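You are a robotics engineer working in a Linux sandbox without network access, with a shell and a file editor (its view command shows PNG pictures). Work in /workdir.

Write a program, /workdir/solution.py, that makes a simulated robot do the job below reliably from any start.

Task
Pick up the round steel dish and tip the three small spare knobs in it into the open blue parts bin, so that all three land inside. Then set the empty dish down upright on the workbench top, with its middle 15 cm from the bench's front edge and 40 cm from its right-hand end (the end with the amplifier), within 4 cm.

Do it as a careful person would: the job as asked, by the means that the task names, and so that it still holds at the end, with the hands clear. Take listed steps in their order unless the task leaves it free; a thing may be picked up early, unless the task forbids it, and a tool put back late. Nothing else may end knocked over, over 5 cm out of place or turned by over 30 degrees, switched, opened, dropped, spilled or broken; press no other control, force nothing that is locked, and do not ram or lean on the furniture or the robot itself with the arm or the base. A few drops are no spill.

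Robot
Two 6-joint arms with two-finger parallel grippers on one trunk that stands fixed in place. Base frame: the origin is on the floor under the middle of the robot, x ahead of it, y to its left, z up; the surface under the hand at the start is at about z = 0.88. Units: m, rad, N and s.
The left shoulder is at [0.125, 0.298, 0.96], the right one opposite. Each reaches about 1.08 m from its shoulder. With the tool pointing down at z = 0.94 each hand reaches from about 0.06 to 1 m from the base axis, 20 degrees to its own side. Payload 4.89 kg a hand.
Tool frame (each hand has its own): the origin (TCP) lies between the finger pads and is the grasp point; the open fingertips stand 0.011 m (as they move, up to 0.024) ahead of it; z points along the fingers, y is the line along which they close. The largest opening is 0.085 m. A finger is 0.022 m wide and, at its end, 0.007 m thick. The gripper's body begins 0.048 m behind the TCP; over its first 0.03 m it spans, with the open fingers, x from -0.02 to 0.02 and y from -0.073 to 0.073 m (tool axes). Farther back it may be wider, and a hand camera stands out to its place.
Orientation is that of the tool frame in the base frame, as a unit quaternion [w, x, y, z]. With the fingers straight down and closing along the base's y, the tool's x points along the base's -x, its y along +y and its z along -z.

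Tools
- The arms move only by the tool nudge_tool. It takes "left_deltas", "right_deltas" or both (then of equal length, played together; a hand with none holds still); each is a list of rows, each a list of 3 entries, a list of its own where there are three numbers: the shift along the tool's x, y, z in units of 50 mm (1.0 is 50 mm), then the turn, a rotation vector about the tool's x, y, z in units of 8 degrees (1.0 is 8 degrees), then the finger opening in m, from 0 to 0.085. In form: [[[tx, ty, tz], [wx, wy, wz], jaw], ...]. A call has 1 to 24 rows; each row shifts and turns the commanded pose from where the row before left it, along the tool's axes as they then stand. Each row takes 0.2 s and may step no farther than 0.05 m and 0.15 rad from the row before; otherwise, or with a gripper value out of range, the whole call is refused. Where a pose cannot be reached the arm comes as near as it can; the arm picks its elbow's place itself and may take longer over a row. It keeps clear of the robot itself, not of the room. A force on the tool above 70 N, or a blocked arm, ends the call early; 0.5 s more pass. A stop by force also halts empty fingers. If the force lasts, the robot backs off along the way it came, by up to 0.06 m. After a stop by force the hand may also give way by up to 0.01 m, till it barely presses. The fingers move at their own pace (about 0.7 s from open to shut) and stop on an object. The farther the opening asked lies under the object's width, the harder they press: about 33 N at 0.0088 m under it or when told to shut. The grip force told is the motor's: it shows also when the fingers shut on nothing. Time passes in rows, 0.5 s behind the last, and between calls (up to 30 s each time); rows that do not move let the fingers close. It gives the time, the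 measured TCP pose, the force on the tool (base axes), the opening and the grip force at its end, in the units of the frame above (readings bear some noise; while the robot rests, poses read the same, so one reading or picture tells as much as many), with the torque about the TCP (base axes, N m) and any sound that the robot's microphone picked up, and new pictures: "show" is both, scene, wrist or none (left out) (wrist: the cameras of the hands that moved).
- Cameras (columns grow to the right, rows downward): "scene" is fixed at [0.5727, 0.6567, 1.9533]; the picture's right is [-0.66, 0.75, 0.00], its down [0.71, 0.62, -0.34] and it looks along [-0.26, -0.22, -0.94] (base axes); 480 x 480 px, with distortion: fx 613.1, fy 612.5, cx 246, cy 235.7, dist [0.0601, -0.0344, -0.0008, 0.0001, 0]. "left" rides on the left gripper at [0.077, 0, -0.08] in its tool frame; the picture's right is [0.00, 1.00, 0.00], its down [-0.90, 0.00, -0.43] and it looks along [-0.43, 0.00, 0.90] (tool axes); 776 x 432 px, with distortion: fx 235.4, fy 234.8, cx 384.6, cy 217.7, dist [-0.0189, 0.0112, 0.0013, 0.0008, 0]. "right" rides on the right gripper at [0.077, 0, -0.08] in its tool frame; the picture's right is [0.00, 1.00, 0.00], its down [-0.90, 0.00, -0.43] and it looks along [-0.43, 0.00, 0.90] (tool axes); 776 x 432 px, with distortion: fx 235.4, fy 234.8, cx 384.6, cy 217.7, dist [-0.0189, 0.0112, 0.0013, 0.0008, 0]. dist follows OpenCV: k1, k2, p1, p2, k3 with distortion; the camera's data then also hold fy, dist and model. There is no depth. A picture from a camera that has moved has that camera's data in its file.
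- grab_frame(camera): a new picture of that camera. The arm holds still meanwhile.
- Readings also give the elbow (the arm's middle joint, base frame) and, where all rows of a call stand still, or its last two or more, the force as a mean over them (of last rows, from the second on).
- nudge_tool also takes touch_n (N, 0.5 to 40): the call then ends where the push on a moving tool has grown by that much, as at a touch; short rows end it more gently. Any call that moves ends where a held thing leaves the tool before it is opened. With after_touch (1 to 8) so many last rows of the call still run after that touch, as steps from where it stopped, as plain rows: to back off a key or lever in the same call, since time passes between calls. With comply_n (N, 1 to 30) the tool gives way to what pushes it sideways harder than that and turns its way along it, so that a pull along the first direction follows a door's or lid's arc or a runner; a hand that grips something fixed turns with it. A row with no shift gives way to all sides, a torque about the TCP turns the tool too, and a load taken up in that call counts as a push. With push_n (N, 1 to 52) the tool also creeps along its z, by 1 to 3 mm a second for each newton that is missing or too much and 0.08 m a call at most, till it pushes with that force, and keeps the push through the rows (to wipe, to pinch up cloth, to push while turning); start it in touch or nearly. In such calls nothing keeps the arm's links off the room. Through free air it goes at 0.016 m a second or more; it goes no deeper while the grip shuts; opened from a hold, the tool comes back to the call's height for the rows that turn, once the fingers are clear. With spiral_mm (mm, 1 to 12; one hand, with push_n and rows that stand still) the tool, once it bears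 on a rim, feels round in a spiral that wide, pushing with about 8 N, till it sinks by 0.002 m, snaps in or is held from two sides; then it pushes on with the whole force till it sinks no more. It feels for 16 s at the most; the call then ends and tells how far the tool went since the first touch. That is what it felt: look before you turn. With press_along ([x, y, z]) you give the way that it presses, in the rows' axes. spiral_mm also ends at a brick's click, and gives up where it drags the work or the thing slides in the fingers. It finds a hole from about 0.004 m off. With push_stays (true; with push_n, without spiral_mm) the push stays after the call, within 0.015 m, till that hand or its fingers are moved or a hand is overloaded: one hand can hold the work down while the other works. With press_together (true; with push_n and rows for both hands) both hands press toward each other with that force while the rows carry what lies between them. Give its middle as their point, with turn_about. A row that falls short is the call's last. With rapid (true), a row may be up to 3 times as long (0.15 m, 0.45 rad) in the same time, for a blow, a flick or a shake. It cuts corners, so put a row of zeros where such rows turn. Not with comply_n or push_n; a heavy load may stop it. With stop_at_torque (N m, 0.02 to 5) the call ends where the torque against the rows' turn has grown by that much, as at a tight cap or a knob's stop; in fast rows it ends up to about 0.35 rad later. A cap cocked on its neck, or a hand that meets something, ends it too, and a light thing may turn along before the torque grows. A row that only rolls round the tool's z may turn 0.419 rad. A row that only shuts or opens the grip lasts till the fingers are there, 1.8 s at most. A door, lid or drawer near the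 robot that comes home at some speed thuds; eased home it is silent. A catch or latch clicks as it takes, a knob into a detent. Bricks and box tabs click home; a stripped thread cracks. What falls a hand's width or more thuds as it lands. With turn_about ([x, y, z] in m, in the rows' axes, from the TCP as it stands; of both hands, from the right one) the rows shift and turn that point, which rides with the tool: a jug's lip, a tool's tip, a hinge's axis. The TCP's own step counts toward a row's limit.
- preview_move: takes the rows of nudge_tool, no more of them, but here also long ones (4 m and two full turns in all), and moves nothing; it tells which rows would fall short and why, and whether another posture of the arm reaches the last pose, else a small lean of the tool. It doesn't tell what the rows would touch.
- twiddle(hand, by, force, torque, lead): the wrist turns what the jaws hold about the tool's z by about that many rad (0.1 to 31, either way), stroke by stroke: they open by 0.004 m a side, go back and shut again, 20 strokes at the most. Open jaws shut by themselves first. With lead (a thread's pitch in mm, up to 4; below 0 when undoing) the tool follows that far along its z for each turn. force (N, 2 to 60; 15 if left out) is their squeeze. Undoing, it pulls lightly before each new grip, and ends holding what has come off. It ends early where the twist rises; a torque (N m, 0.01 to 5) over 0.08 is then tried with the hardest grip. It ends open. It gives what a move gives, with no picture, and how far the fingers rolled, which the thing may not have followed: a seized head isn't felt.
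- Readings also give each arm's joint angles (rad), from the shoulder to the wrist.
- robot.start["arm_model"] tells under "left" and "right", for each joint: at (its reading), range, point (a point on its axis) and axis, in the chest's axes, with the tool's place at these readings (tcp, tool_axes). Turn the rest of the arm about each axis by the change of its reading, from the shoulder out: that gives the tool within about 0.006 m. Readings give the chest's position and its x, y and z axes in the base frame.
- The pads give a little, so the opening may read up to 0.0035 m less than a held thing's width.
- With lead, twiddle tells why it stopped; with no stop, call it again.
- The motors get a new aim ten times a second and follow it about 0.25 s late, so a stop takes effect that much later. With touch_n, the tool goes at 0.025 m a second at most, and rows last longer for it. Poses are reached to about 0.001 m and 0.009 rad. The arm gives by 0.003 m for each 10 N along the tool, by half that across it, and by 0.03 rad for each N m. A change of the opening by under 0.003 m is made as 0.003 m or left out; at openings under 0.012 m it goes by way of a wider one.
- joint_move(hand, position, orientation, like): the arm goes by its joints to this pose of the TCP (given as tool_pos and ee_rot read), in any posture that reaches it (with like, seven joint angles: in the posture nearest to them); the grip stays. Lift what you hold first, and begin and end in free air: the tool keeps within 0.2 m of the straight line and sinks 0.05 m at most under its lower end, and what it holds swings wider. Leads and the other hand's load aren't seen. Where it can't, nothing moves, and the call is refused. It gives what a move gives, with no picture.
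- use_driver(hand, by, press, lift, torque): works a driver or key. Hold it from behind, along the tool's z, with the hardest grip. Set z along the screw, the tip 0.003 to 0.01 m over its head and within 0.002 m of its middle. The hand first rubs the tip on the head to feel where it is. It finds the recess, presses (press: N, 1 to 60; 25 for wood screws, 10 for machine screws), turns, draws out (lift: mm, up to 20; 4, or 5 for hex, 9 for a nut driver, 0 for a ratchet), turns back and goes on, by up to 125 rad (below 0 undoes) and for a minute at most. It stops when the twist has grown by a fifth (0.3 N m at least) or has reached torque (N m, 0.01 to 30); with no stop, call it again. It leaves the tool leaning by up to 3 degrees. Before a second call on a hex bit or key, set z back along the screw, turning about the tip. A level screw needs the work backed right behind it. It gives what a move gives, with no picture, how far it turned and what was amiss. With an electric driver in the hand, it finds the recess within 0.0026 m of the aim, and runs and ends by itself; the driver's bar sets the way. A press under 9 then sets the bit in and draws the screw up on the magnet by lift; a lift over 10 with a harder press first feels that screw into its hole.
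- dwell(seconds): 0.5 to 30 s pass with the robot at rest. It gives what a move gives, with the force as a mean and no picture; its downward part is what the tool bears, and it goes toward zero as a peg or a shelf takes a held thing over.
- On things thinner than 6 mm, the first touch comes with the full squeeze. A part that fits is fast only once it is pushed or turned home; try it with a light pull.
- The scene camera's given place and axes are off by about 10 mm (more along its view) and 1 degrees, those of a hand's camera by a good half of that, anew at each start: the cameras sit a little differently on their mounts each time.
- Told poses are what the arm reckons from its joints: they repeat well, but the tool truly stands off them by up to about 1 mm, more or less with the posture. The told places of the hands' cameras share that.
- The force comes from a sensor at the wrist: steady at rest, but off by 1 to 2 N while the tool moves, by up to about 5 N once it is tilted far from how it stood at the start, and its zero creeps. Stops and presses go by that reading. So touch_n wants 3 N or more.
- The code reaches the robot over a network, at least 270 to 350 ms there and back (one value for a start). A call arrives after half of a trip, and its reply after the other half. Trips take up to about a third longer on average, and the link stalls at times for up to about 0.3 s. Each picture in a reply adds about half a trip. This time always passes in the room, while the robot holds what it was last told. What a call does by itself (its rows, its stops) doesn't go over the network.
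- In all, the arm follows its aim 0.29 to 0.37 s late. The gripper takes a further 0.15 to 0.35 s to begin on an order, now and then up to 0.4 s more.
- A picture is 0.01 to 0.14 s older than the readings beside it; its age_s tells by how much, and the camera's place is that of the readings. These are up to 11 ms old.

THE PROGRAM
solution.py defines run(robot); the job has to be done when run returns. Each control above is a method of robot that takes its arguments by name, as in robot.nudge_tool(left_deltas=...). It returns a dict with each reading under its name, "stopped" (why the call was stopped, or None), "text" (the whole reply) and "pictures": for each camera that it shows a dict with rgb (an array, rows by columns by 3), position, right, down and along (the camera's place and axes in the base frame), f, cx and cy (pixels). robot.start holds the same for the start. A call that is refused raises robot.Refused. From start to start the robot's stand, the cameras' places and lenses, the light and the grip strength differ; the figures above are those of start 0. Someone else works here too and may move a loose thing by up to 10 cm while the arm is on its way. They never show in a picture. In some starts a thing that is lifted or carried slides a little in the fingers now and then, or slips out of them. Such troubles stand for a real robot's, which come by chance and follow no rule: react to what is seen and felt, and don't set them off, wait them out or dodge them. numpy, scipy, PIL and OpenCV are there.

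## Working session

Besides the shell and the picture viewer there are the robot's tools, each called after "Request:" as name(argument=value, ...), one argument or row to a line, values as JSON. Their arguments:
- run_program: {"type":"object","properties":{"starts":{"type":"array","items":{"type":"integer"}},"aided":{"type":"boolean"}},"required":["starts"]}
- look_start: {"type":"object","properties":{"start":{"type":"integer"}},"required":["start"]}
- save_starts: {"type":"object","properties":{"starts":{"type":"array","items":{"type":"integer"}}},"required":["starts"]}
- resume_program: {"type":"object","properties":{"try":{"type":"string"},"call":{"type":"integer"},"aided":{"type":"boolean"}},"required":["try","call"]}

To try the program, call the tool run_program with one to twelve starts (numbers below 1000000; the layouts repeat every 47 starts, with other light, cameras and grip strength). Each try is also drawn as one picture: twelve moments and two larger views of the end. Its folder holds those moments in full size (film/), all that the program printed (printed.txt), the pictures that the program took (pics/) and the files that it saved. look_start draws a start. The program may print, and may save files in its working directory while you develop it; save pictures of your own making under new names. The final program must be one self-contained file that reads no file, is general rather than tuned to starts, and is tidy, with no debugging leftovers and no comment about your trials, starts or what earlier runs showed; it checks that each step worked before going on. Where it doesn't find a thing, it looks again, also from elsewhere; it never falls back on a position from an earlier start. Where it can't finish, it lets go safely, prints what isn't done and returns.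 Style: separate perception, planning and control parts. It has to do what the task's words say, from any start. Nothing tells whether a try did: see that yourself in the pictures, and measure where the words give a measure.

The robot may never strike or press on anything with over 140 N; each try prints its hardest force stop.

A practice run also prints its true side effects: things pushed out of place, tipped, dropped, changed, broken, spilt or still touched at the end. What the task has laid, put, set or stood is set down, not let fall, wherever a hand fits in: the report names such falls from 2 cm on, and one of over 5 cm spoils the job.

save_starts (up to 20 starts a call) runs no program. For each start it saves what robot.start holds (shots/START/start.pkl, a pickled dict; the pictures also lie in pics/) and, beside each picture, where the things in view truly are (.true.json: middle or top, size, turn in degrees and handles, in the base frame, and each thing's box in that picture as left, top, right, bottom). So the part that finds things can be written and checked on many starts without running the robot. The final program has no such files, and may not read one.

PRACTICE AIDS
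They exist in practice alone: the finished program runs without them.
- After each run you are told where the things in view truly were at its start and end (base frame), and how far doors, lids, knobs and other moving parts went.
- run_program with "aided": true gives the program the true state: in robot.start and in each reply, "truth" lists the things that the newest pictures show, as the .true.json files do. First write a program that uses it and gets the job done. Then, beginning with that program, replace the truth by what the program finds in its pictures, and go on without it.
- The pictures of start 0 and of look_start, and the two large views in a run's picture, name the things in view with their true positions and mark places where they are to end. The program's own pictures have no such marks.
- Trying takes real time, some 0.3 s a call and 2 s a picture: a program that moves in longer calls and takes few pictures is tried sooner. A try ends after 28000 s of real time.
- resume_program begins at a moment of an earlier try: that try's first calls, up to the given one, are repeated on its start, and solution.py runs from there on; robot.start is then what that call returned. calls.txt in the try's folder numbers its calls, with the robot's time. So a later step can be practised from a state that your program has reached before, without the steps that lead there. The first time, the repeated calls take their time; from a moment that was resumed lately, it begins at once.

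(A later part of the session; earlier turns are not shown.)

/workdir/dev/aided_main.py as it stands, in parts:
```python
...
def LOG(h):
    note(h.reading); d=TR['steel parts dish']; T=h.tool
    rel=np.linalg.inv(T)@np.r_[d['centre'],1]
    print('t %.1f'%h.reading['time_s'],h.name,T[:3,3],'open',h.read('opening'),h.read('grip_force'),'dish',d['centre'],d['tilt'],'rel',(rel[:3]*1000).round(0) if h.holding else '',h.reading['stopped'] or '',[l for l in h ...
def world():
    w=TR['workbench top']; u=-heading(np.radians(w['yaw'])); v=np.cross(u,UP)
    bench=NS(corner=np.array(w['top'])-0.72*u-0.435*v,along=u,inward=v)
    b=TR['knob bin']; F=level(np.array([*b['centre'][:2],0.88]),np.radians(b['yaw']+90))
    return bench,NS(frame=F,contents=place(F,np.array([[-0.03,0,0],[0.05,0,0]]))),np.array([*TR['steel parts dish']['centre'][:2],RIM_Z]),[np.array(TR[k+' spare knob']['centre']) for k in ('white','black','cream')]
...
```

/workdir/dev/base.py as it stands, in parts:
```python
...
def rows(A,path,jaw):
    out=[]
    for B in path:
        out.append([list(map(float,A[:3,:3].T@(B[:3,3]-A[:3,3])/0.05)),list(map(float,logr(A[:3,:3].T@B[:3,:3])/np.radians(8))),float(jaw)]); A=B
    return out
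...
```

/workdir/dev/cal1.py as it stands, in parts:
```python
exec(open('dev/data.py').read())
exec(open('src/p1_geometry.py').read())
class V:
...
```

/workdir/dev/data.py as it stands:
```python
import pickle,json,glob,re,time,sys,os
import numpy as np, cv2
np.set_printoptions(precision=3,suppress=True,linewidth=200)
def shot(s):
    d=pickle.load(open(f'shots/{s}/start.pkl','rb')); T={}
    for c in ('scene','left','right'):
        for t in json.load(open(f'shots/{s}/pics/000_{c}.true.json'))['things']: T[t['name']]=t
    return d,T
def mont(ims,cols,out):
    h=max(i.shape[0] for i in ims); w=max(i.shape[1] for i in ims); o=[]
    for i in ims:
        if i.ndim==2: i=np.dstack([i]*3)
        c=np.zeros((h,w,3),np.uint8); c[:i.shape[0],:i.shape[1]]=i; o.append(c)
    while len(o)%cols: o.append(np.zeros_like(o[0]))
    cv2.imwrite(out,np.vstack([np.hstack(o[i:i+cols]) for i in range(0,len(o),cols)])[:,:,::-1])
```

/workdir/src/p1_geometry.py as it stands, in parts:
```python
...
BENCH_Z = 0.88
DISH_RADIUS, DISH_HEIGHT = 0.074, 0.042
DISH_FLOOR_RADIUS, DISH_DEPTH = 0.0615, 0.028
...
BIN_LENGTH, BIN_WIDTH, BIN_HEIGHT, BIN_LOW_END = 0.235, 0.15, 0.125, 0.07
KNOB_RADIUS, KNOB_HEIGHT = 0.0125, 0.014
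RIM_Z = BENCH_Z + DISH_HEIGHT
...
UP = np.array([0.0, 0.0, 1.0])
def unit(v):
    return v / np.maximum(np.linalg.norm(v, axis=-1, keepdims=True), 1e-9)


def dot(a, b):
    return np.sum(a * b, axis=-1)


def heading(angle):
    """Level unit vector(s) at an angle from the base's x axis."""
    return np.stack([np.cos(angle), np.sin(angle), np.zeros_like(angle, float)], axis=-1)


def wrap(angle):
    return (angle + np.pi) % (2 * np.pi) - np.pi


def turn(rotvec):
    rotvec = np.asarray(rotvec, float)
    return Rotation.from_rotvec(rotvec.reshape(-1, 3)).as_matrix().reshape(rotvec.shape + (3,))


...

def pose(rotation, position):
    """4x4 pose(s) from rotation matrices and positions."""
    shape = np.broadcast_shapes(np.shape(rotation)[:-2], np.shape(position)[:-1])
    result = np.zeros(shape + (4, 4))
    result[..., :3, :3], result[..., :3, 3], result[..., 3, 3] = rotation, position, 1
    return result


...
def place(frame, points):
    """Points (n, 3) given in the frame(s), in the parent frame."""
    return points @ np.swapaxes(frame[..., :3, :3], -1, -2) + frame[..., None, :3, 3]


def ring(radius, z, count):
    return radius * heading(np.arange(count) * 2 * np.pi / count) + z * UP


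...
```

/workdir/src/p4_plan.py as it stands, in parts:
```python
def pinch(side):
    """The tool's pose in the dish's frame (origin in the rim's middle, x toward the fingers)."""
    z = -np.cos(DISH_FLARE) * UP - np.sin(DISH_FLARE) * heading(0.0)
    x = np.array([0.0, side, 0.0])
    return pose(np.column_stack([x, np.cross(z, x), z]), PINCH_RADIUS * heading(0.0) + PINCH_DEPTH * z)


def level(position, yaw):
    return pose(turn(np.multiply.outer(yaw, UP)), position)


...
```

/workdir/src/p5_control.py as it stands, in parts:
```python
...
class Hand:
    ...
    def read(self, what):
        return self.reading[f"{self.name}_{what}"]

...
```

View /workdir/dev/a.png

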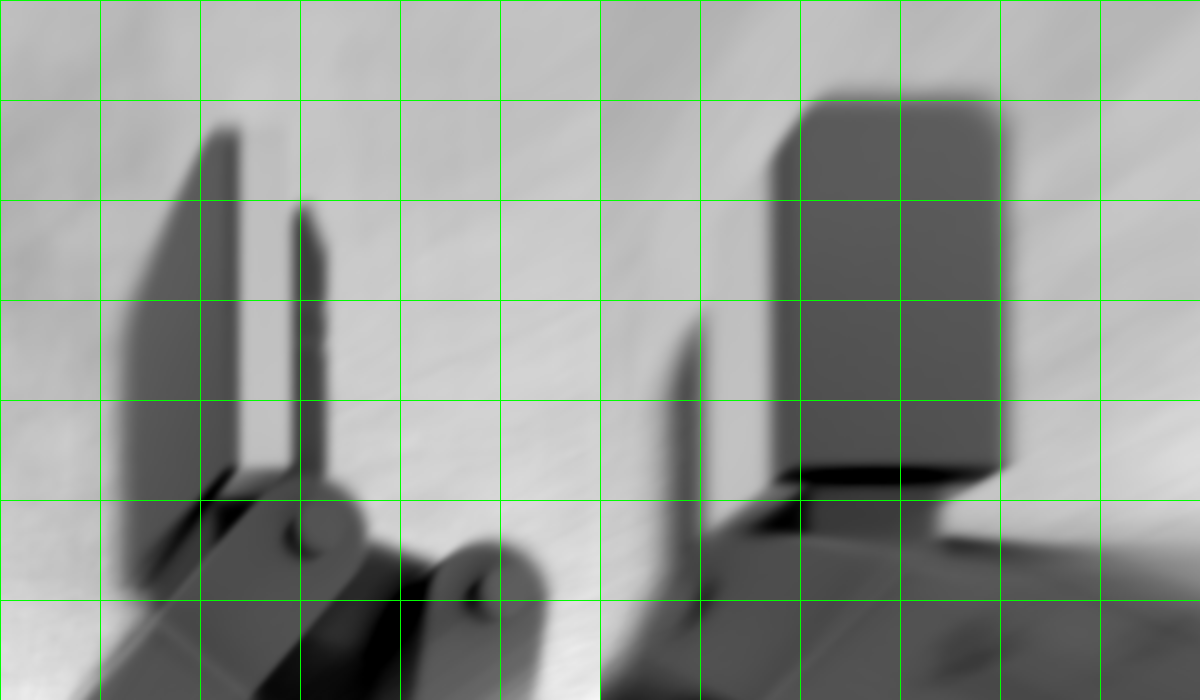

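```bash
cd /workdir; cat > src/p2_camera.py <<'EOF'


class View:
    """One picture, with the means to look up points of the room in it."""

    def __init__(self, picture, mount_error=(0, 0, 0)):
        self.axes = np.array([picture["right"], picture["down"], picture["along"]], float)
        self.position = np.array(picture["position"], float) + np.dot(mount_error, self.axes)
        self.focal = np.array([picture["f"], picture.get("fy", picture["f"])])
        self.middle = np.array([picture["cx"], picture["cy"]])
        self.distortion = picture.get("dist", np.zeros(5))
        self.colour = cv2.GaussianBlur(np.log(picture["rgb"][..., :3].astype(np.float32) + 8), (0, 0), 0.7)
        self.light = self.colour.mean(axis=-1)
        self.warmth = self.colour[..., 0] - self.colour[..., 2]
        self.clear = np.pad(np.ones(np.subtract(self.light.shape, 4), np.float32), 2)

    def project(self, points):
        local = (points - self.position) @ self.axes.T
        x, y = np.moveaxis(local[..., :2] / np.maximum(local[..., 2:], 1e-4), -1, 0)
        k1, k2, p1, p2, k3 = self.distortion
        r2 = np.minimum(x * x + y * y, 1.3 * np.sum((self.middle / self.focal) ** 2))
        gain = 1 + r2 * (k1 + r2 * (k2 + r2 * k3)) + 2 * np.clip(p1 * y + p2 * x, -0.01, 0.01)
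        pixels = np.stack([x * gain + p2 * r2, y * gain + p1 * r2], axis=-1) * self.focal + self.middle
        return np.clip(pixels, -5000, 5000)

    def sample(self, points, *images):
        """Each image's values at the points; zero outside the picture."""
        pixels = self.project(points).astype(np.float32).reshape(-1, 2)
        table = np.resize(pixels, (len(pixels) // 256 + 1, 256, 2))
        return [cv2.remap(image, table, None, cv2.INTER_LINEAR).reshape((-1,) + image.shape[2:])[:len(pixels)]
                .reshape(points.shape[:-1] + image.shape[2:]) for image in images]

    def hide(self, points):
        """Marks the outline of a convex body as no part of the room."""
        cv2.fillConvexPoly(self.clear, cv2.convexHull(np.round(self.project(points)).astype(np.int32)), 0)

    def hide_gripper(self, tool, opening):
        pad, tip = opening / 2, 0.026 - 0.013 * (opening / 0.085) ** 2
        parts = [(0.013, [(pad - 0.002, tip), (pad + 0.012, tip), (pad - 0.002, tip - 0.042),
                          (pad + 0.012, tip - 0.042)]),
                 (0.02, [(pad, tip - 0.036), (pad + 0.028, tip - 0.042), (0.072, -0.06), (0.0, -0.06)]),
                 (0.025, [(0.0, -0.046), (0.04, -0.046), (0.0, -0.07), (0.04, -0.07)])]
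        for half_width, outline in parts:
            for side in (1, -1):
                self.hide(place(tool, np.array([[x, side * y, z] for y, z in outline
                                                for x in (half_width, -half_width)])))


def peak(score, start, steps, shrink=4):
    """Climbs from start to a top of a score that takes rows of parameters: (parameters, score)."""
    pattern = np.array(list(itertools.product((0, -1, 1), repeat=len(start)))) * steps
    best = np.array(start, float)
    for _ in range(shrink):
        for _ in range(12):
            scores = score(best + pattern)
            best = best + pattern[scores.argmax()]
            if scores.argmax() == 0:
                break
        pattern = pattern / 2
    return best, scores.max()


def lattice(*axes):
    return np.stack(np.meshgrid(*axes, indexing="ij"), axis=-1)


def span(half, step):
    return np.arange(-round(half / step), round(half / step) + 1) * step


def find_mount_error(view, tool, opening):
    """How far a hand camera stands off its told place (own axes), from the open finger pads; or None."""
    # Edges of a pad in mm from its face: start, end, way to the lighter side, number of probes.
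    edges = [((11, 1.5, -24), (11, 1.5, 7), (0, 1, 0), 8), ((11, 6.7, -22), (11, 6.7, -4), (0, -1, 0), 5),
             ((-11, 0, -12), (-11, 0, 6), (-2, 0, 0), 5), ((-7, 0, 11), (7, 0, 11), (0, 0, 1.5), 6),
             ((7, 3, -26.5), (7, 5, -26.5), (1, 0, 0), 2), ((8, 0, -26.5), (-8, 0, -26.5), (0, 0, 1), 4)]
    probes = np.array([np.vstack([np.linspace(a, b, count) + side * np.array(way) for a, b, way, count in edges])
                       for side in (1, -1)]) / 1000 + [0, opening / 2, 0]
    probes = place(tool, np.concatenate([probes, probes * [1, -1, 1]], axis=1))

    def score(errors):
        light, = view.sample(probes - (errors @ view.axes)[:, None, None], view.light)
        return np.tanh(2 * (light[:, 0] - light[:, 1])).mean(axis=-1)

    errors = lattice(span(0.015, 0.001), span(0.018, 0.0015), span(0.034, 0.002)).reshape(-1, 3)
    error, quality = peak(score, errors[score(errors).argmax()], 0.001)
    return error if quality > 0.56 else None
EOF
sed -i 's/^import numpy as np/import itertools\n\nimport cv2\nimport numpy as np/; 0,/^import cv2\nfrom/s///' src/p1_geometry.py
python - <<'EOF'
s=open('src/p1_geometry.py').read()
s=s.replace("import numpy as np\nimport cv2\n","import numpy as np\n")
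open('src/p1_geometry.py','w').write(s); print(s[:200])
EOF
cat > dev/load.py <<'EOF'
exec(open('dev/data.py').read())
for _f in sorted(glob.glob('src/p[1-4]*.py')): exec(compile(open(_f).read(),_f,'exec'))
def toolof(d,h):
    w,x,y,z=d[h+'_ee_rot']; return pose(Rotation.from_quat([x,y,z,w]).as_matrix(),d[h+'_tool_pos'])
_ME={}
def mount(s,h):
    if (s,h) not in _ME:
        d,T=shot(s); _ME[s,h]=find_mount_error(View(d['pictures'][h]),toolof(d,h),0.085)
    return _ME[s,h]
def start_view(s,h):
    d,T=shot(s)
    if h=='scene': v=View(d['pictures'][h])
    else: v=View(d['pictures'][h],mount(s,h)); v.hide_gripper(toolof(d,h),0.085)
    v.rgb=d['pictures'][h]['rgb']; return v,T
def snap_view(f,opening):
    s=int(re.search(r'start(\d+)',f)[1]); d=pickle.load(open(f,'rb')); h,p=list(d['pictures'].items())[0]
    v=View(p,mount(s,h) if h!='scene' else (0,0,0)); v.rgb=p['rgb']
    if d.get('tool') is not None: v.hide_gripper(d['tool'],opening)
    return v,d
EOF
python - <<'EOF'
exec(open('dev/load.py').read())
ims=[]
for f,o in [('runs/007_start0/01_pre.pkl',.03),('runs/007_start4/01_pre.pkl',.03),('runs/007_start1/01_pre.pkl',.03),('runs/007_start2/01_pre.pkl',.03),('runs/007_start0/02_shut.pkl',.003),('runs/007_start4/02_shut.pkl',.003),('runs/007_start1/02_shut.pkl',.003),('runs/007_start2/02_shut.pkl',.003)]:
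    v,d=snap_view(f,o); c=np.array(d['TR']['steel parts dish']['centre'])
    for z,r0 in ((.922,.074),(.894,.0615)):
        g=lattice(span(.012,.0003)+r0,np.radians(np.arange(0,360,0.5)))
        P=np.array([c[0],c[1],z])+g[...,:1]*heading(g[...,1])
        im,cl=v.sample(P,v.rgb,v.clear); im[cl<.5]//=2; im[cl<.5,1]+=60; im[40,::8]=(255,0,0); im[0]=0
        ims.append(im)
mont(ims,2,'dev/a.png')
ims=[]
for v in (start_view(0,'left')[0],start_view(5,'right')[0],snap_view('runs/007_start0/01_pre.pkl',.03)[0],snap_view('runs/007_start4/03_lift.pkl',.003)[0]):
    im=v.rgb.copy(); im[v.clear<.5,1]=np.clip(im[v.clear<.5,1].astype(int)+70,0,255); ims.append(im[200:])
mont(ims,2,'dev/b.png')
EOF
```

```text
import itertools

import cv2
import numpy as np
from scipy import ndimage, optimize
from scipy.spatial.transform import Rotation

# Sizes of the things, in metres.
BENCH_Z = 0.88
DISH_RADIUS, DISH_HEI
```

View /workdir/dev/a.png

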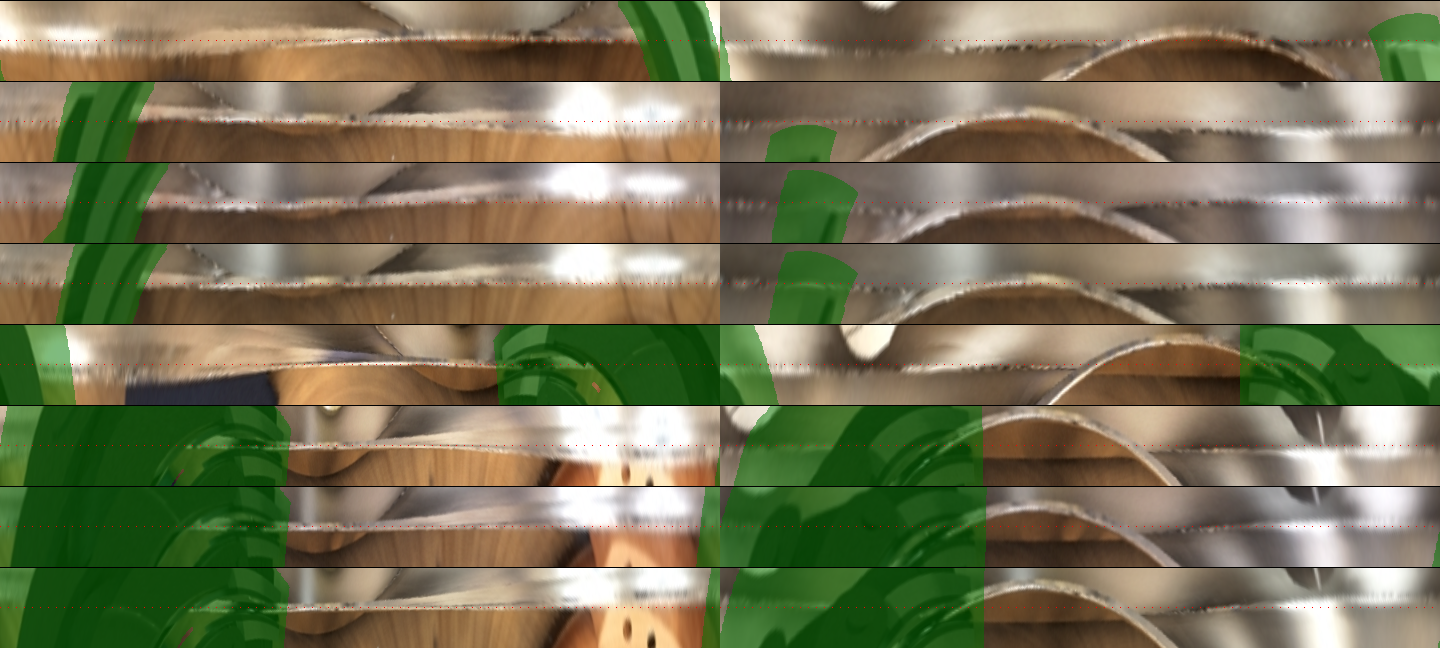

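View /workdir/dev/b.png

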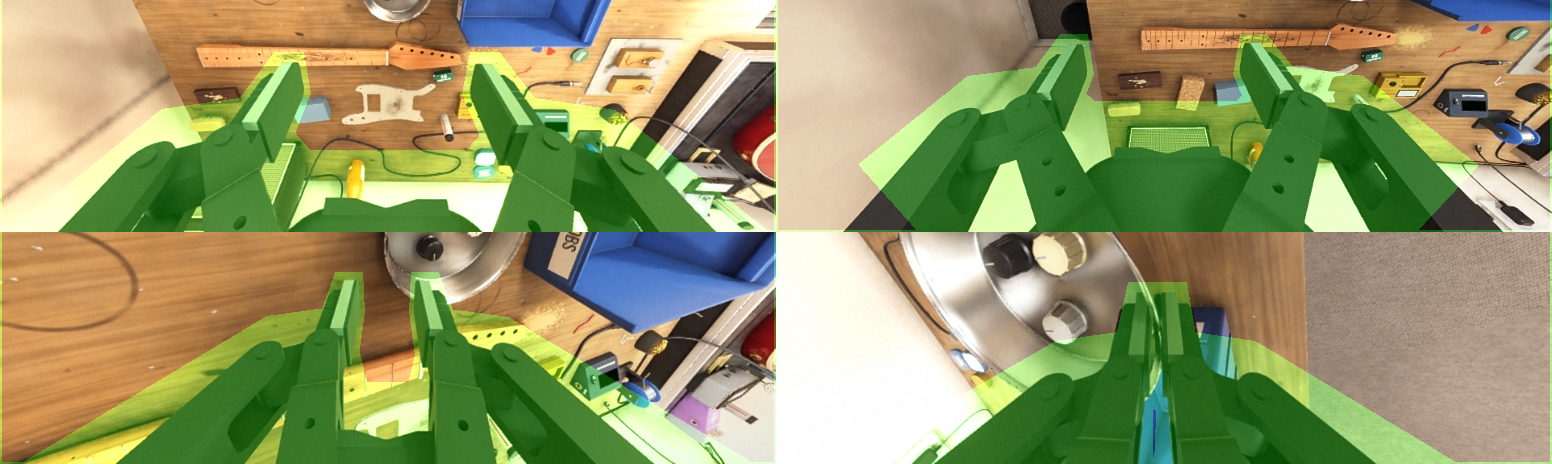

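```bash
cd /workdir; python - <<'EOF'
s=open('src/p2_camera.py').read()
a=s.index("        parts = [(0.013"); b=s.index("        for half_width, outline in parts")
s=s[:a]+'''        parts = [(0.013, [(pad - 0.002, tip), (pad + 0.012, tip), (pad - 0.002, tip - 0.042),
                          (pad + 0.012, tip - 0.042)]),
                 (0.02, [(pad + 0.002, tip - 0.043), (pad + 0.013, tip - 0.043), (0.025, -0.07), (0.0, -0.07)]),
                 (0.012, [(pad, tip - 0.039), (pad + 0.031, tip - 0.043), (0.076, -0.075), (0.02, -0.075)]),
                 (0.02, [(0.0, -0.047), (0.03, -0.047), (0.0, -0.07), (0.03, -0.07)])]
'''+s[b:]
open('src/p2_camera.py','w').write(s)
exec(open('dev/load.py').read())
ims=[]
for f,o in [('runs/007_start0/01_pre.pkl',.03),('runs/007_start0/02_shut.pkl',.003),('runs/007_start4/04_stage.pkl',.003),('runs/007_start1/04_stage.pkl',.003),('runs/007_start2/07_back.pkl',.003),None and 0 or (3,'left')]:
    if isinstance(f,int): v,T=start_view(f,o)
    else: v,d=snap_view(f,o); T=d['TR']
    b=T['knob bin']; F=level(np.array([*b['centre'][:2],0.88]),np.radians(b['yaw']+90))
    im=v.rgb.copy(); L,W=.1175,.075
    im[(v.clear<.5)&(cv2.dilate(v.clear,np.ones((3,3)))>.5)]=(255,0,255)
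    for z,col in ((0,(0,255,0)),(.07,(255,255,0)),(.125,(255,0,0))):
        C=np.array([[-L,-W,z],[L,-W,z],[L,W,z],[-L,W,z],[-L,-W,z]]); P=np.vstack([np.linspace(a,b,10) for a,b in zip(C,C[1:])])
        cv2.polylines(im,[np.round(v.project(place(F,P))).astype(np.int32)],False,col,1)
    ims.append(im)
mont(ims,2,'dev/a.png')
EOF
```

```text
(no output)
```

View /workdir/dev/a.png

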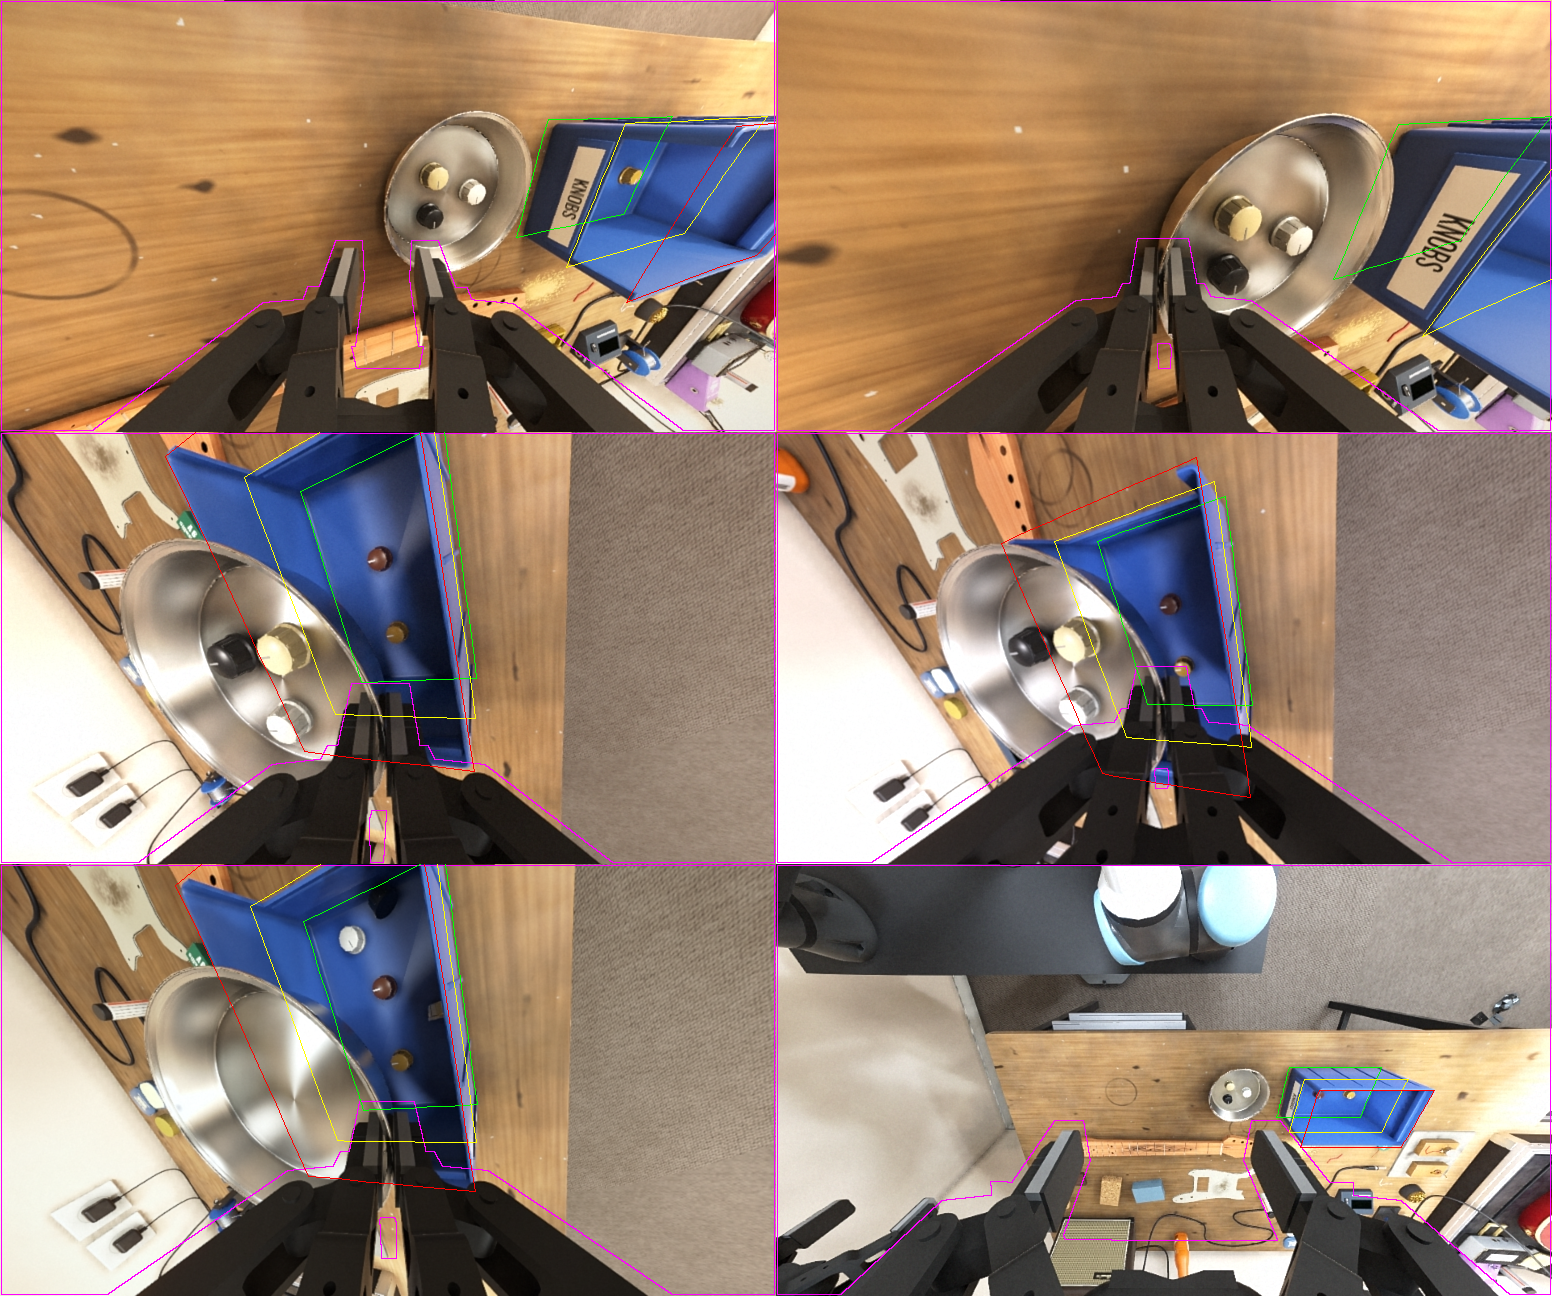

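```bash
cd /workdir; python - <<'EOF'
s=open('src/p2_camera.py').read()
s=s.replace('''    def hide(self, points):''','''    def edges(self, blur):
        """Edges as doubled directions, of about unit length where sharp, spread by blur pixels."""
        dx, dy = (cv2.Sobel(self.colour, cv2.CV_32F, *order, scale=1 / 8) for order in ((1, 0), (0, 1)))
        doubled = np.dstack([(dx * dx - dy * dy).mean(axis=-1), 2 * (dx * dy).mean(axis=-1)])
        strength = (dx * dx + dy * dy).mean(axis=-1) + 0.04 ** 2
        return cv2.GaussianBlur(doubled * (self.clear / strength)[..., None], (0, 0), blur)

    def along_edges(self, edges, loops):
        """How well each point of closed loops (..., n, 3) runs along an edge, and whether it is in sight."""
        pixels = self.project(loops)
        tx, ty = np.moveaxis(unit(np.roll(pixels, -1, axis=-2) - np.roll(pixels, 1, axis=-2)), -1, 0)
        doubled, clear = self.sample(loops, edges, self.clear)
        return doubled[..., 0] * (ty * ty - tx * tx) - doubled[..., 1] * 2 * tx * ty, clear

    def hide(self, points):''')
open('src/p2_camera.py','w').write(s)
EOF
cat > src/p2_things.py <<'EOF'


def disc_mean(image, weight, inner, outer):
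    """Weighted mean of an image over a ring (radii in cells) about each cell, and the ring's mean weight."""
    distance = np.linalg.norm(lattice(span(outer, 1), span(outer, 1)), axis=-1)
    kernel = ((distance >= inner) & (distance <= outer)).astype(np.float32)
    total, share = (cv2.filter2D(i, -1, kernel / kernel.sum(), borderType=cv2.BORDER_CONSTANT)
                    for i in (image * weight, weight))
    return total / np.maximum(share, 1e-3), share


def tops(score, points, least, apart, most):
    """The points of the highest scores above least, no nearer to each other than apart."""
    score, found = score.copy(), []
    while len(found) < most and score.max() > least:
        found.append(points[np.unravel_index(score.argmax(), score.shape)])
        score[np.linalg.norm(points - found[-1], axis=-1) < apart] = -np.inf
    return found


def reach_plan(z, cell):
    """Points at one height all over the arms' reach."""
    return lattice(0.6 + span(0.7, cell), span(1.3, cell), [z])[:, :, 0]


def dish_outline_score(view, edges, frames):
    """How well the rim and the far side of the floor of a dish at these frames run along edges."""
    rim, rim_seen = view.along_edges(edges, place(frames, ring(DISH_RADIUS + 0.0005, 0, 48)))
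    floor_ring = ring(DISH_FLOOR_RADIUS, -DISH_DEPTH, 32)
    floor, floor_seen = view.along_edges(edges, place(frames, floor_ring))
    far = floor_ring[:, :2] @ place(np.linalg.inv(frames[0]), view.position[None])[0, :2] < 0
    return ((rim.sum(axis=-1) + 0.5 * floor[..., far].sum(axis=-1))
            / max(rim_seen[0].sum() + 0.5 * floor_seen[0, far].sum(), 36))


def find_dish(view, cell=0.006):
    """The middle of the rim of the dish standing upright on the bench, or None."""
    points = reach_plan(RIM_Z, cell)
    tint, clear = view.sample(points, np.minimum(np.ptp(view.colour, axis=-1), 0.7), view.clear)
    inside, seen = disc_mean(tint, clear, 0, 0.055 / cell)
    around, _ = disc_mean(tint, clear, 0.085 / cell, 0.11 / cell)
    coarse, fine = view.edges(1.6), view.edges(0.8)
    offsets = lattice(span(0.03, 0.003), span(0.03, 0.003), [0.0]).reshape(-1, 3)
    best, best_score = None, 0.3
    for guess in tops((around - inside) * (seen > 0.5), points, 0.08, 0.05, 10):
        trials = np.vstack([guess, guess + offsets])
        start = trials[dish_outline_score(view, coarse, level(trials, 0.0)).argmax()]
        found, score = peak(lambda xy: dish_outline_score(view, fine, level(np.insert(xy, 2, RIM_Z, 1), 0.0)),
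                            start[:2], 0.002)
        DEBUG.append((score, found))
        if score > best_score:
            best, best_score = np.append(found, RIM_Z), score
    return best
EOF
cat > dev/t5.py <<'EOF'
DEBUG=[]
exec(open('dev/load.py').read())
def test(tag,v,T):
    DEBUG.clear(); t=time.time(); r=find_dish(v); c=np.array(T['steel parts dish']['centre'][:2])
    good=[(s,f) for s,f in DEBUG if np.linalg.norm(f-c)<0.04]; bad=[s for s,f in DEBUG if np.linalg.norm(f-c)>=0.04]
    s,f=max(good,key=lambda o:o[0]) if good else (0,c+1)
    return '%s %.2f/%.2f %4.0f'%(tag,s,max(bad,default=0),1000*np.linalg.norm(f-c))
for s in range(0,30):
    print(s,' | '.join(test(h[0],*start_view(s,h)) for h in ('left','right','scene')),end='\n' if s%2 else '   ||  ')
for f in sorted(glob.glob('runs/007*/*pre.pkl')+glob.glob('runs/007*/*end.pkl')+glob.glob('runs/007*/*drop.pkl')):
    v,d=snap_view(f,0.03); print(test(f[14:-4],v,d['TR']),end=' | ')
EOF
time python dev/t5.py
```

```text
0 l 0.76/0.27    5 | r 0.74/0.36    2 | s 0.79/0.23    8   ||  1 l 0.54/0.31    6 | r 0.66/0.30    6 | s 0.49/0.47   17
2 l 0.63/0.32    6 | r 0.74/0.27    9 | s 0.76/0.28   12   ||  3 l 0.72/0.34    4 | r 0.75/0.36    9 | s 0.74/0.28    5
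4 l 0.57/0.29    6 | r 0.62/0.30    3 | s 0.72/0.34   20   ||  5 l 0.72/0.37    2 | r 0.76/0.33   12 | s 0.73/0.24   20
6 l 0.62/0.26    2 | r 0.72/0.30   11 | s 0.75/0.26   35   ||  7 l 0.60/0.35    2 | r 0.66/0.30    5 | s 0.77/0.30   15
8 l 0.75/0.39    5 | r 0.68/0.33    7 | s 0.75/0.23   11   ||  9 l 0.58/0.37    5 | r 0.68/0.32    2 | s 0.74/0.47   12
10 l 0.73/0.36    3 | r 0.72/0.33    6 | s 0.72/0.26   19   ||  11 l 0.48/0.39    6 | r 0.65/0.32    8 | s 0.73/0.33   15
12 l 0.56/0.36    4 | r 0.58/0.31    2 | s 0.73/0.33   18   ||  13 l 0.72/0.35    4 | r 0.75/0.36   12 | s 0.75/0.22   12
14 l 0.58/0.29    5 | r 0.74/0.48    5 | s 0.80/0.22   10   ||  15 l 0.67/0.41    3 | r 0.79/0.32    7 | s 0.76/0.35   20
16 l 0.49/0.30   19 | r 0.48/0.44   38 | s 0.71/0.28   19   ||  17 l 0.63/0.23   10 | r 0.65/0.29    8 | s 0.72/0.33   24
18 l 0.76/0.46    5 | r 0.79/0.35    8 | s 0.78/0.29    8   ||  19 l 0.56/0.35    3 | r 0.67/0.31    9 | s 0.74/0.36   12
20 l 0.75/0.26    3 | r 0.77/0.34    3 | s 0.73/0.26    9   ||  21 l 0.41/0.34   18 | r 0.49/0.34   37 | s 0.72/0.29    9
22 l 0.56/0.41    2 | r 0.74/0.27   10 | s 0.71/0.34   10   ||  23 l 0.73/0.36    2 | r 0.65/0.35   11 | s 0.76/0.51   19
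24 l 0.56/0.54    4 | r 0.73/0.32    5 | s 0.77/0.39   29   ||  25 l 0.62/0.25    4 | r 0.57/0.27    3 | s 0.61/0.30   18
26 l 0.76/0.34    8 | r 0.77/0.36   12 | s 0.76/0.28   16   ||  27 l 0.60/0.37    9 | r 0.68/0.26    5 | s 0.66/0.26   18
28 l 0.47/0.33   12 | r 0.68/0.32   11 | s 0.75/0.30   19   ||  29 l 0.72/0.35    9 | r 0.70/0.41    4 | s 0.74/0.30    2
0/01_pre 0.67/0.37    4 | 0/09_end 0.66/0.34    1 | 0/10_end 0.72/0.38    9 | 1/01_pre 0.77/0.28    2 | 1/09_end 0.72/0.29    2 | 1/10_end 0.55/0.47   24 | 2/01_pre 0.78/0.30    1 | 2/09_end 0.72/0.32    2 | 2/10_end 0.70/0.29    9 | 4/01_pre 0.64/0.30    4 | 4/08_drop 0.55/0.28    3 | 4/09_drop 0.75/0.31   21 | 4/10_pre 0.66/0.39    2 | 4/14_end 0.61/0.33    3 | 4/15_end 0.61/0.35   20 | 
real	0m44.003s
user	0m37.114s
sys	0m6.769s
```

```bash
cd /workdir; python - <<'EOF'
s=open('src/p2_things.py').read()
s=s.replace("        DEBUG.append((score, found))\n","        DEBUG.append((score, found, inside[np.unravel_index(np.linalg.norm(points[...,:2]-found,axis=-1).argmin(),inside.shape)], disc_mean(np.clip(view.sample(points,view.warmth)[0],0,0.7),clear,0.085/cell,0.11/cell)[0][np.unravel_index(np.linalg.norm(points[...,:2]-found,axis=-1).argmin(),inside.shape)]))\n")
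open('/tmp/p2t.py','w').write(s)
DEBUG=[]
exec(open('dev/load.py').read()); exec(s)
G=[];B=[]
def test(tag,v,T):
    DEBUG.clear(); r=find_dish(v); c=np.array(T['steel parts dish']['centre'][:2])
    good=[o for o in DEBUG if np.linalg.norm(o[1]-c)<0.04]
    if good: o=max(good,key=lambda o:o[0]); G.append([o[0],o[2],o[3]])
    for o in DEBUG:
        if np.linalg.norm(o[1]-c)>=0.04 and o[0]>0.38: print(tag,'%.2f'%o[0],o[1],'%.2f %.2f'%o[2:],end=' | ')
for s in range(0,30):
    for h in ('left','right','scene'): test(f'{s}{h[0]}',*start_view(s,h))
for f in sorted(glob.glob('runs/007*/*pre.pkl')+glob.glob('runs/007*/*end.pkl')+glob.glob('runs/007*/*drop.pkl')):
    v,d=snap_view(f,0.03); test(f[14:-4],v,d['TR'])
G=np.array(G); print(); print(np.percentile(np.c_[G,G[:,2]-G[:,1]],[0,5,50,95,100],axis=0))
EOF
```

```text
1s 0.47 [ 0.855 -0.339] 0.31 0.65 | 8l 0.39 [0.798 0.252] 0.33 0.67 | 8l 0.39 [0.798 0.252] 0.33 0.67 | 9s 0.47 [ 0.14 -0.4 ] 0.08 0.27 | 9s 0.47 [ 0.14 -0.4 ] 0.08 0.27 | 11l 0.39 [ 0.872 -0.389] 0.29 0.67 | 14r 0.48 [ 0.237 -0.14 ] 0.08 0.33 | 15l 0.41 [0.802 0.202] 0.23 0.67 | 15l 0.41 [0.802 0.202] 0.23 0.67 | 16r 0.44 [ 0.228 -0.141] 0.11 0.27 | 18l 0.46 [1.162 0.251] 0.13 0.42 | 22l 0.41 [0.72  0.387] 0.20 0.41 | 23s 0.51 [0.399 0.1  ] 0.03 0.20 | 24l 0.54 [ 1.094 -0.044] 0.59 0.47 | 24s 0.39 [ 0.126 -0.357] 0.07 0.18 | 29r 0.41 [0.442 0.646] 0.39 0.44 | 1/10_end 0.47 [ 0.855 -0.336] 0.31 0.66 | 4/10_pre 0.39 [0.813 0.073] 0.31 0.35 | 
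[[0.407 0.038 0.388 0.231]
 [0.493 0.061 0.508 0.334]
 [0.718 0.169 0.623 0.453]
 [0.777 0.32  0.697 0.505]
 [0.796 0.337 0.7   0.54 ]]
```

```bash
cd /workdir; python - <<'EOF'
s=open('src/p2_things.py').read()
a=s.index("def find_dish(")
s=s[:a]+'''def find_dish(view, cell=0.006):
    """The middle of the rim of the dish, upright on the bench: (score, place); or None."""
    points = reach_plan(RIM_Z, cell)
    tint, warmth, clear = view.sample(points, np.ptp(view.colour, axis=-1), view.warmth, view.clear)
    inside, seen = disc_mean(np.minimum(tint, 0.7), clear, 0, 0.055 / cell)
    around, _ = disc_mean(np.minimum(np.abs(warmth), 0.7), clear, 0.085 / cell, 0.11 / cell)
    greyer = (around - inside) * (seen > 0.5)
    coarse, fine = view.edges(1.6), view.edges(0.8)
    offsets = np.vstack([np.zeros(3), lattice(span(0.03, 0.003), span(0.03, 0.003), [0.0]).reshape(-1, 3)])
    found = []
    for guess in tops(greyer, points, 0.15, 0.05, 8):
        trials = guess + offsets
        start = trials[dish_outline_score(view, coarse, level(trials, 0.0)).argmax()]
        middle, score = peak(lambda xy: dish_outline_score(view, fine, level(np.insert(xy, 2, RIM_Z, 1), 0.0)),
                             start[:2], 0.002)
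        contrast = greyer.flat[np.linalg.norm(points[..., :2] - middle, axis=-1).argmin()]
        found.append((score * min(contrast / 0.3, 1), np.append(middle, RIM_Z)))
    return best_of(found, 0.5)


def find_held_dish(view, tool, side):
    """The dish's frame while it is pinched: it may have swung about the pads or slid along them."""
    nominal = np.linalg.inv(pinch(side))

    def frames(slips):
        return tool @ pose(turn(slips[:, :3]), np.outer(slips[:, 3], UP)) @ nominal

    def score(edges, slips):
        fit = dish_outline_score(view, edges, frames(np.vstack([np.zeros(4), slips])))[1:]
        return fit - 0.3 * np.sum(slips[:, :3] ** 2, axis=1)

    coarse, fine = view.edges(3.0), view.edges(1.0)
    slips = lattice(span(0.24, 0.04), span(0.4, 0.04), span(0.24, 0.04), [0.0, 0.006, 0.012]).reshape(-1, 4)
    steps = np.array([0.02, 0.02, 0.02, 0.003])
    found = []
    for start in tops(score(coarse, slips), slips, 0.0, 0.07, 4):
        start, _ = peak(lambda rows: score(coarse, rows), start, steps, shrink=2)
        slip, fit = peak(lambda rows: score(fine, rows), start, steps / 2, shrink=3)
        found.append((fit, frames(slip[None])[0]))
    return best_of(found, 0.3)


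def find_knobs_in_dish(view, dish):
    """The middles of the knobs that lie in the dish with this frame."""
    spots = lattice(span(0.054, 0.0015), span(0.054, 0.0015), [KNOB_HEIGHT - DISH_DEPTH]).reshape(-1, 3)
    spots = spots[np.linalg.norm(spots[:, :2], axis=1) < DISH_FLOOR_RADIUS - 0.008]
    edges = view.edges(1.0)
    scores = []
    for radius in (0.010, 0.0112, KNOB_RADIUS):
        fit, seen = view.along_edges(edges, place(dish, spots[:, None] + ring(radius, 0, 24)))
        scores.append(fit.sum(axis=-1) / np.maximum(seen.sum(axis=-1), 18))
    DEBUG[:]=[np.max(scores, axis=0), spots]
    return [place(dish, spot[None])[0] for spot in tops(np.max(scores, axis=0), spots, 0.3, 0.022, 3)]


class BinOutline:
    """Compares the blue in a picture with the outline that the bin would have."""

    PLANE, CELL, HALF = BENCH_Z + BIN_HEIGHT / 2, 0.003, 0.4

    def __init__(self, view):
        self.view = view
        blue = (view.warmth < -0.5) & (view.colour[..., 2] - view.colour[..., 1] > 0.28)
        self.blue = ndimage.binary_fill_holes(blue).astype(np.float32) * view.clear
        self.middle = self.evidence = None
        x, y, top = BIN_LENGTH / 2, BIN_WIDTH / 2, BIN_HEIGHT
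        foot = np.array([[-1, -1, 0], [1, -1, 0], [1, 1, 0], [-1, 1, 0]]) * [x - 0.004, y - 0.003, 0]
        brim = np.array([[-x, -y, top], [x, -y, top], [x, y, top], [-x, y, top]])
        low = foot + (brim - foot) * BIN_LOW_END / top
        walls = [[foot[i], foot[i + 1], brim[i + 1], brim[i]] for i in range(3)]
        self.faces = np.array([foot, *walls, [foot[3], foot[0], low[0], low[3]]])

    def aim(self, middle):
        self.middle = np.array([*middle[:2], self.PLANE])
        axis = span(self.HALF, self.CELL)
        blue, clear = self.view.sample(self.middle + lattice(axis, axis, [0.0])[:, :, 0], self.blue, self.view.clear)
        self.evidence = 2 * blue - clear

    def _covered(self, frame):
        rays = place(frame, self.faces) - self.view.position
        hits = self.view.position + rays * (self.PLANE - self.view.position[2]) / np.minimum(rays[..., 2:], -0.01)
        cells = (hits - self.middle)[..., 1::-1] / self.CELL + len(self.evidence) // 2
        mask = np.zeros(self.evidence.shape, np.uint8)
        for face in np.round(cells * 16).astype(np.int32):
            cv2.fillConvexPoly(mask, face, 1, shift=4)
        return mask

    def fit(self, frame):
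        """The frame near this one that fits best, how well the two outlines agree, and the share in sight."""
        def frames(rows):
            return level(np.insert(rows[:, :2], 2, BENCH_Z, 1), rows[:, 2])

        def score(rows):
            return np.array([np.vdot(self._covered(f), self.evidence) for f in frames(rows)])

        start = [*frame[:2, 3], np.arctan2(frame[1, 0], frame[0, 0])]
        frame = frames(peak(score, start, [0.016, 0.016, 0.16], shrink=5)[0][None])[0]
        covered, blue = self._covered(frame) > 0, self.evidence > 0.5
        near, seen = ndimage.binary_dilation(covered, iterations=10), np.abs(self.evidence) > 0.5
        agreement = (blue & covered).sum() / max(((blue & near) | (covered & seen)).sum(), 1)
        return frame, agreement, (covered & seen).sum() / covered.sum()


def find_bin(view, cell=0.008):
    """The blue bin's frame (x from its low end to its high end): (score, frame); or None."""
    outline = BinOutline(view)
    points = reach_plan(outline.PLANE, cell)
    blue, = view.sample(points, outline.blue)
    share, _ = disc_mean(blue, np.ones_like(blue), 0, 0.13 / cell)
    found = []
    for middle in tops(share, points, 0.25, 0.3, 1):
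        outline.aim(middle)
        for yaw in np.radians(np.arange(0, 360, 45)):
            frame, agreement, in_sight = outline.fit(level(middle, yaw))
            DEBUG.append((agreement,in_sight,frame))
            found.append((agreement - 0.25 * (1 - in_sight), frame))
    return best_of(found, 0.7)
'''
s=s.replace('''def reach_plan(''','''def best_of(findings, least=-np.inf):
    """The (score, thing) with the highest score above least, or None."""
    return max((f for f in findings if f is not None and f[0] > least), key=lambda f: f[0], default=None)


def reach_plan(''')
open('src/p2_things.py','w').write(s)
EOF
cat > dev/t6.py <<'EOF'
DEBUG=[]
exec(open('dev/load.py').read())
def binerr(F,T):
    b=T['knob bin']; return np.linalg.norm(F[:2,3]-b['centre'][:2])*1000, np.degrees(wrap(np.arctan2(F[1,0],F[0,0])-np.radians(b['yaw']+90)))
def test(tag,v,T):
    DEBUG.clear(); r=find_bin(v)
    if not DEBUG: return tag+' ---'
    a,s,F=max(DEBUG,key=lambda o:o[0]-0.25*(1-o[1]))
    return '%s %.2f %.2f %3.0f %4.0f'%(tag,a,s,*binerr(F,T))
if __name__=='__main__':
  for s in range(0,20):
    print(s,' | '.join(test(h[0],*start_view(s,h)) for h in ('left','right','scene')),end='\n' if s%2 else '   ||  ')
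EOF
time python dev/t6.py
```

```text
0 l 0.83 0.98   4    0 | r 0.89 0.51  83  177 | s 0.82 0.93   3  180   ||  1 l 0.92 0.30  56   92 | r --- | s 0.88 0.98   9    3
2 l 0.90 0.92  10   -6 | r --- | s 0.97 0.98  14    0   ||  3 l 0.87 0.98   6   -3 | r 0.96 0.33   3  179 | s 0.96 0.98   8    0
4 l 0.87 0.98   7   -5 | r 0.86 0.26  39   90 | s 0.73 0.98  22    1   ||  5 l 0.83 0.88  11    1 | r 0.89 0.60  67  179 | s 0.85 0.91  20 -180
6 l 0.92 0.63  25  179 | r 0.88 0.40  22   89 | s 0.95 0.98  30   -0   ||  7 l 0.91 0.98  15   -4 | r --- | s 0.97 0.98  12    0
8 l 0.86 0.98  14   -4 | r --- | s 0.94 0.98   7    0   ||  9 l 0.93 0.24  49   91 | r --- | s 0.91 0.96   9  180
10 l 0.85 0.95  10    0 | r 0.90 0.23  94  179 | s 0.94 0.98  54 -180   ||  11 l 0.93 0.80  23   -7 | r 0.87 0.56  25   90 | s 0.88 0.98  15  176
12 l 0.90 0.90  11   -6 | r --- | s 0.98 0.93  20   -0   ||  13 l 0.81 0.97   3   -3 | r 0.89 0.48  62 -179 | s 0.98 0.91  14    0
14 l 0.92 0.88  22   -5 | r --- | s 0.94 0.99  28  180   ||  15 l 0.88 0.88  14    1 | r 0.90 0.38  80 -179 | s 0.78 0.97  25   -0
16 l 0.87 0.98   5   -8 | r --- | s 0.82 0.97  15  180   ||  17 l --- | r --- | s 0.90 0.98  19    0
18 l 0.84 0.97   9   -4 | r 0.88 0.27  78 -179 | s 0.90 0.98  11 -180   ||  19 l 0.89 0.97   2   -3 | r 0.99 0.28  86  178 | s 0.86 0.98   7  176
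real	0m22.236s
user	0m19.074s
sys	0m3.399s
```

```bash
cd /workdir; python - <<'EOF'
exec(open('dev/t6.py').read().split("if __name__")[0])
ims=[]
for s,h in ((0,'left'),(4,'left'),(13,'left'),(16,'left'),(4,'scene'),(10,'scene'),(15,'scene'),(0,'scene')):
    v,T=start_view(s,h); o=BinOutline(v); b=T['knob bin']; F=level(np.array([*b['centre'][:2],0.88]),np.radians(b['yaw']+90)); o.aim(F[:3,3])
    ax=span(o.HALF,o.CELL); im=v.sample(o.middle+lattice(ax,ax,[0.])[:,:,0],v.rgb)[0].copy()
    e=np.dstack([((o.evidence+1)*127).astype(np.uint8)]*3)
    m=o._covered(F); edge=(cv2.dilate(m,np.ones((3,3)))>m); e[edge]=(255,0,0)
    ims+=[cv2.resize(i[60:-60,60:-60],None,fx=2.4,fy=2.4,interpolation=0) for i in (im,e)]
mont(ims,4,'dev/a.png')
EOF
```

```text
(no output)
```

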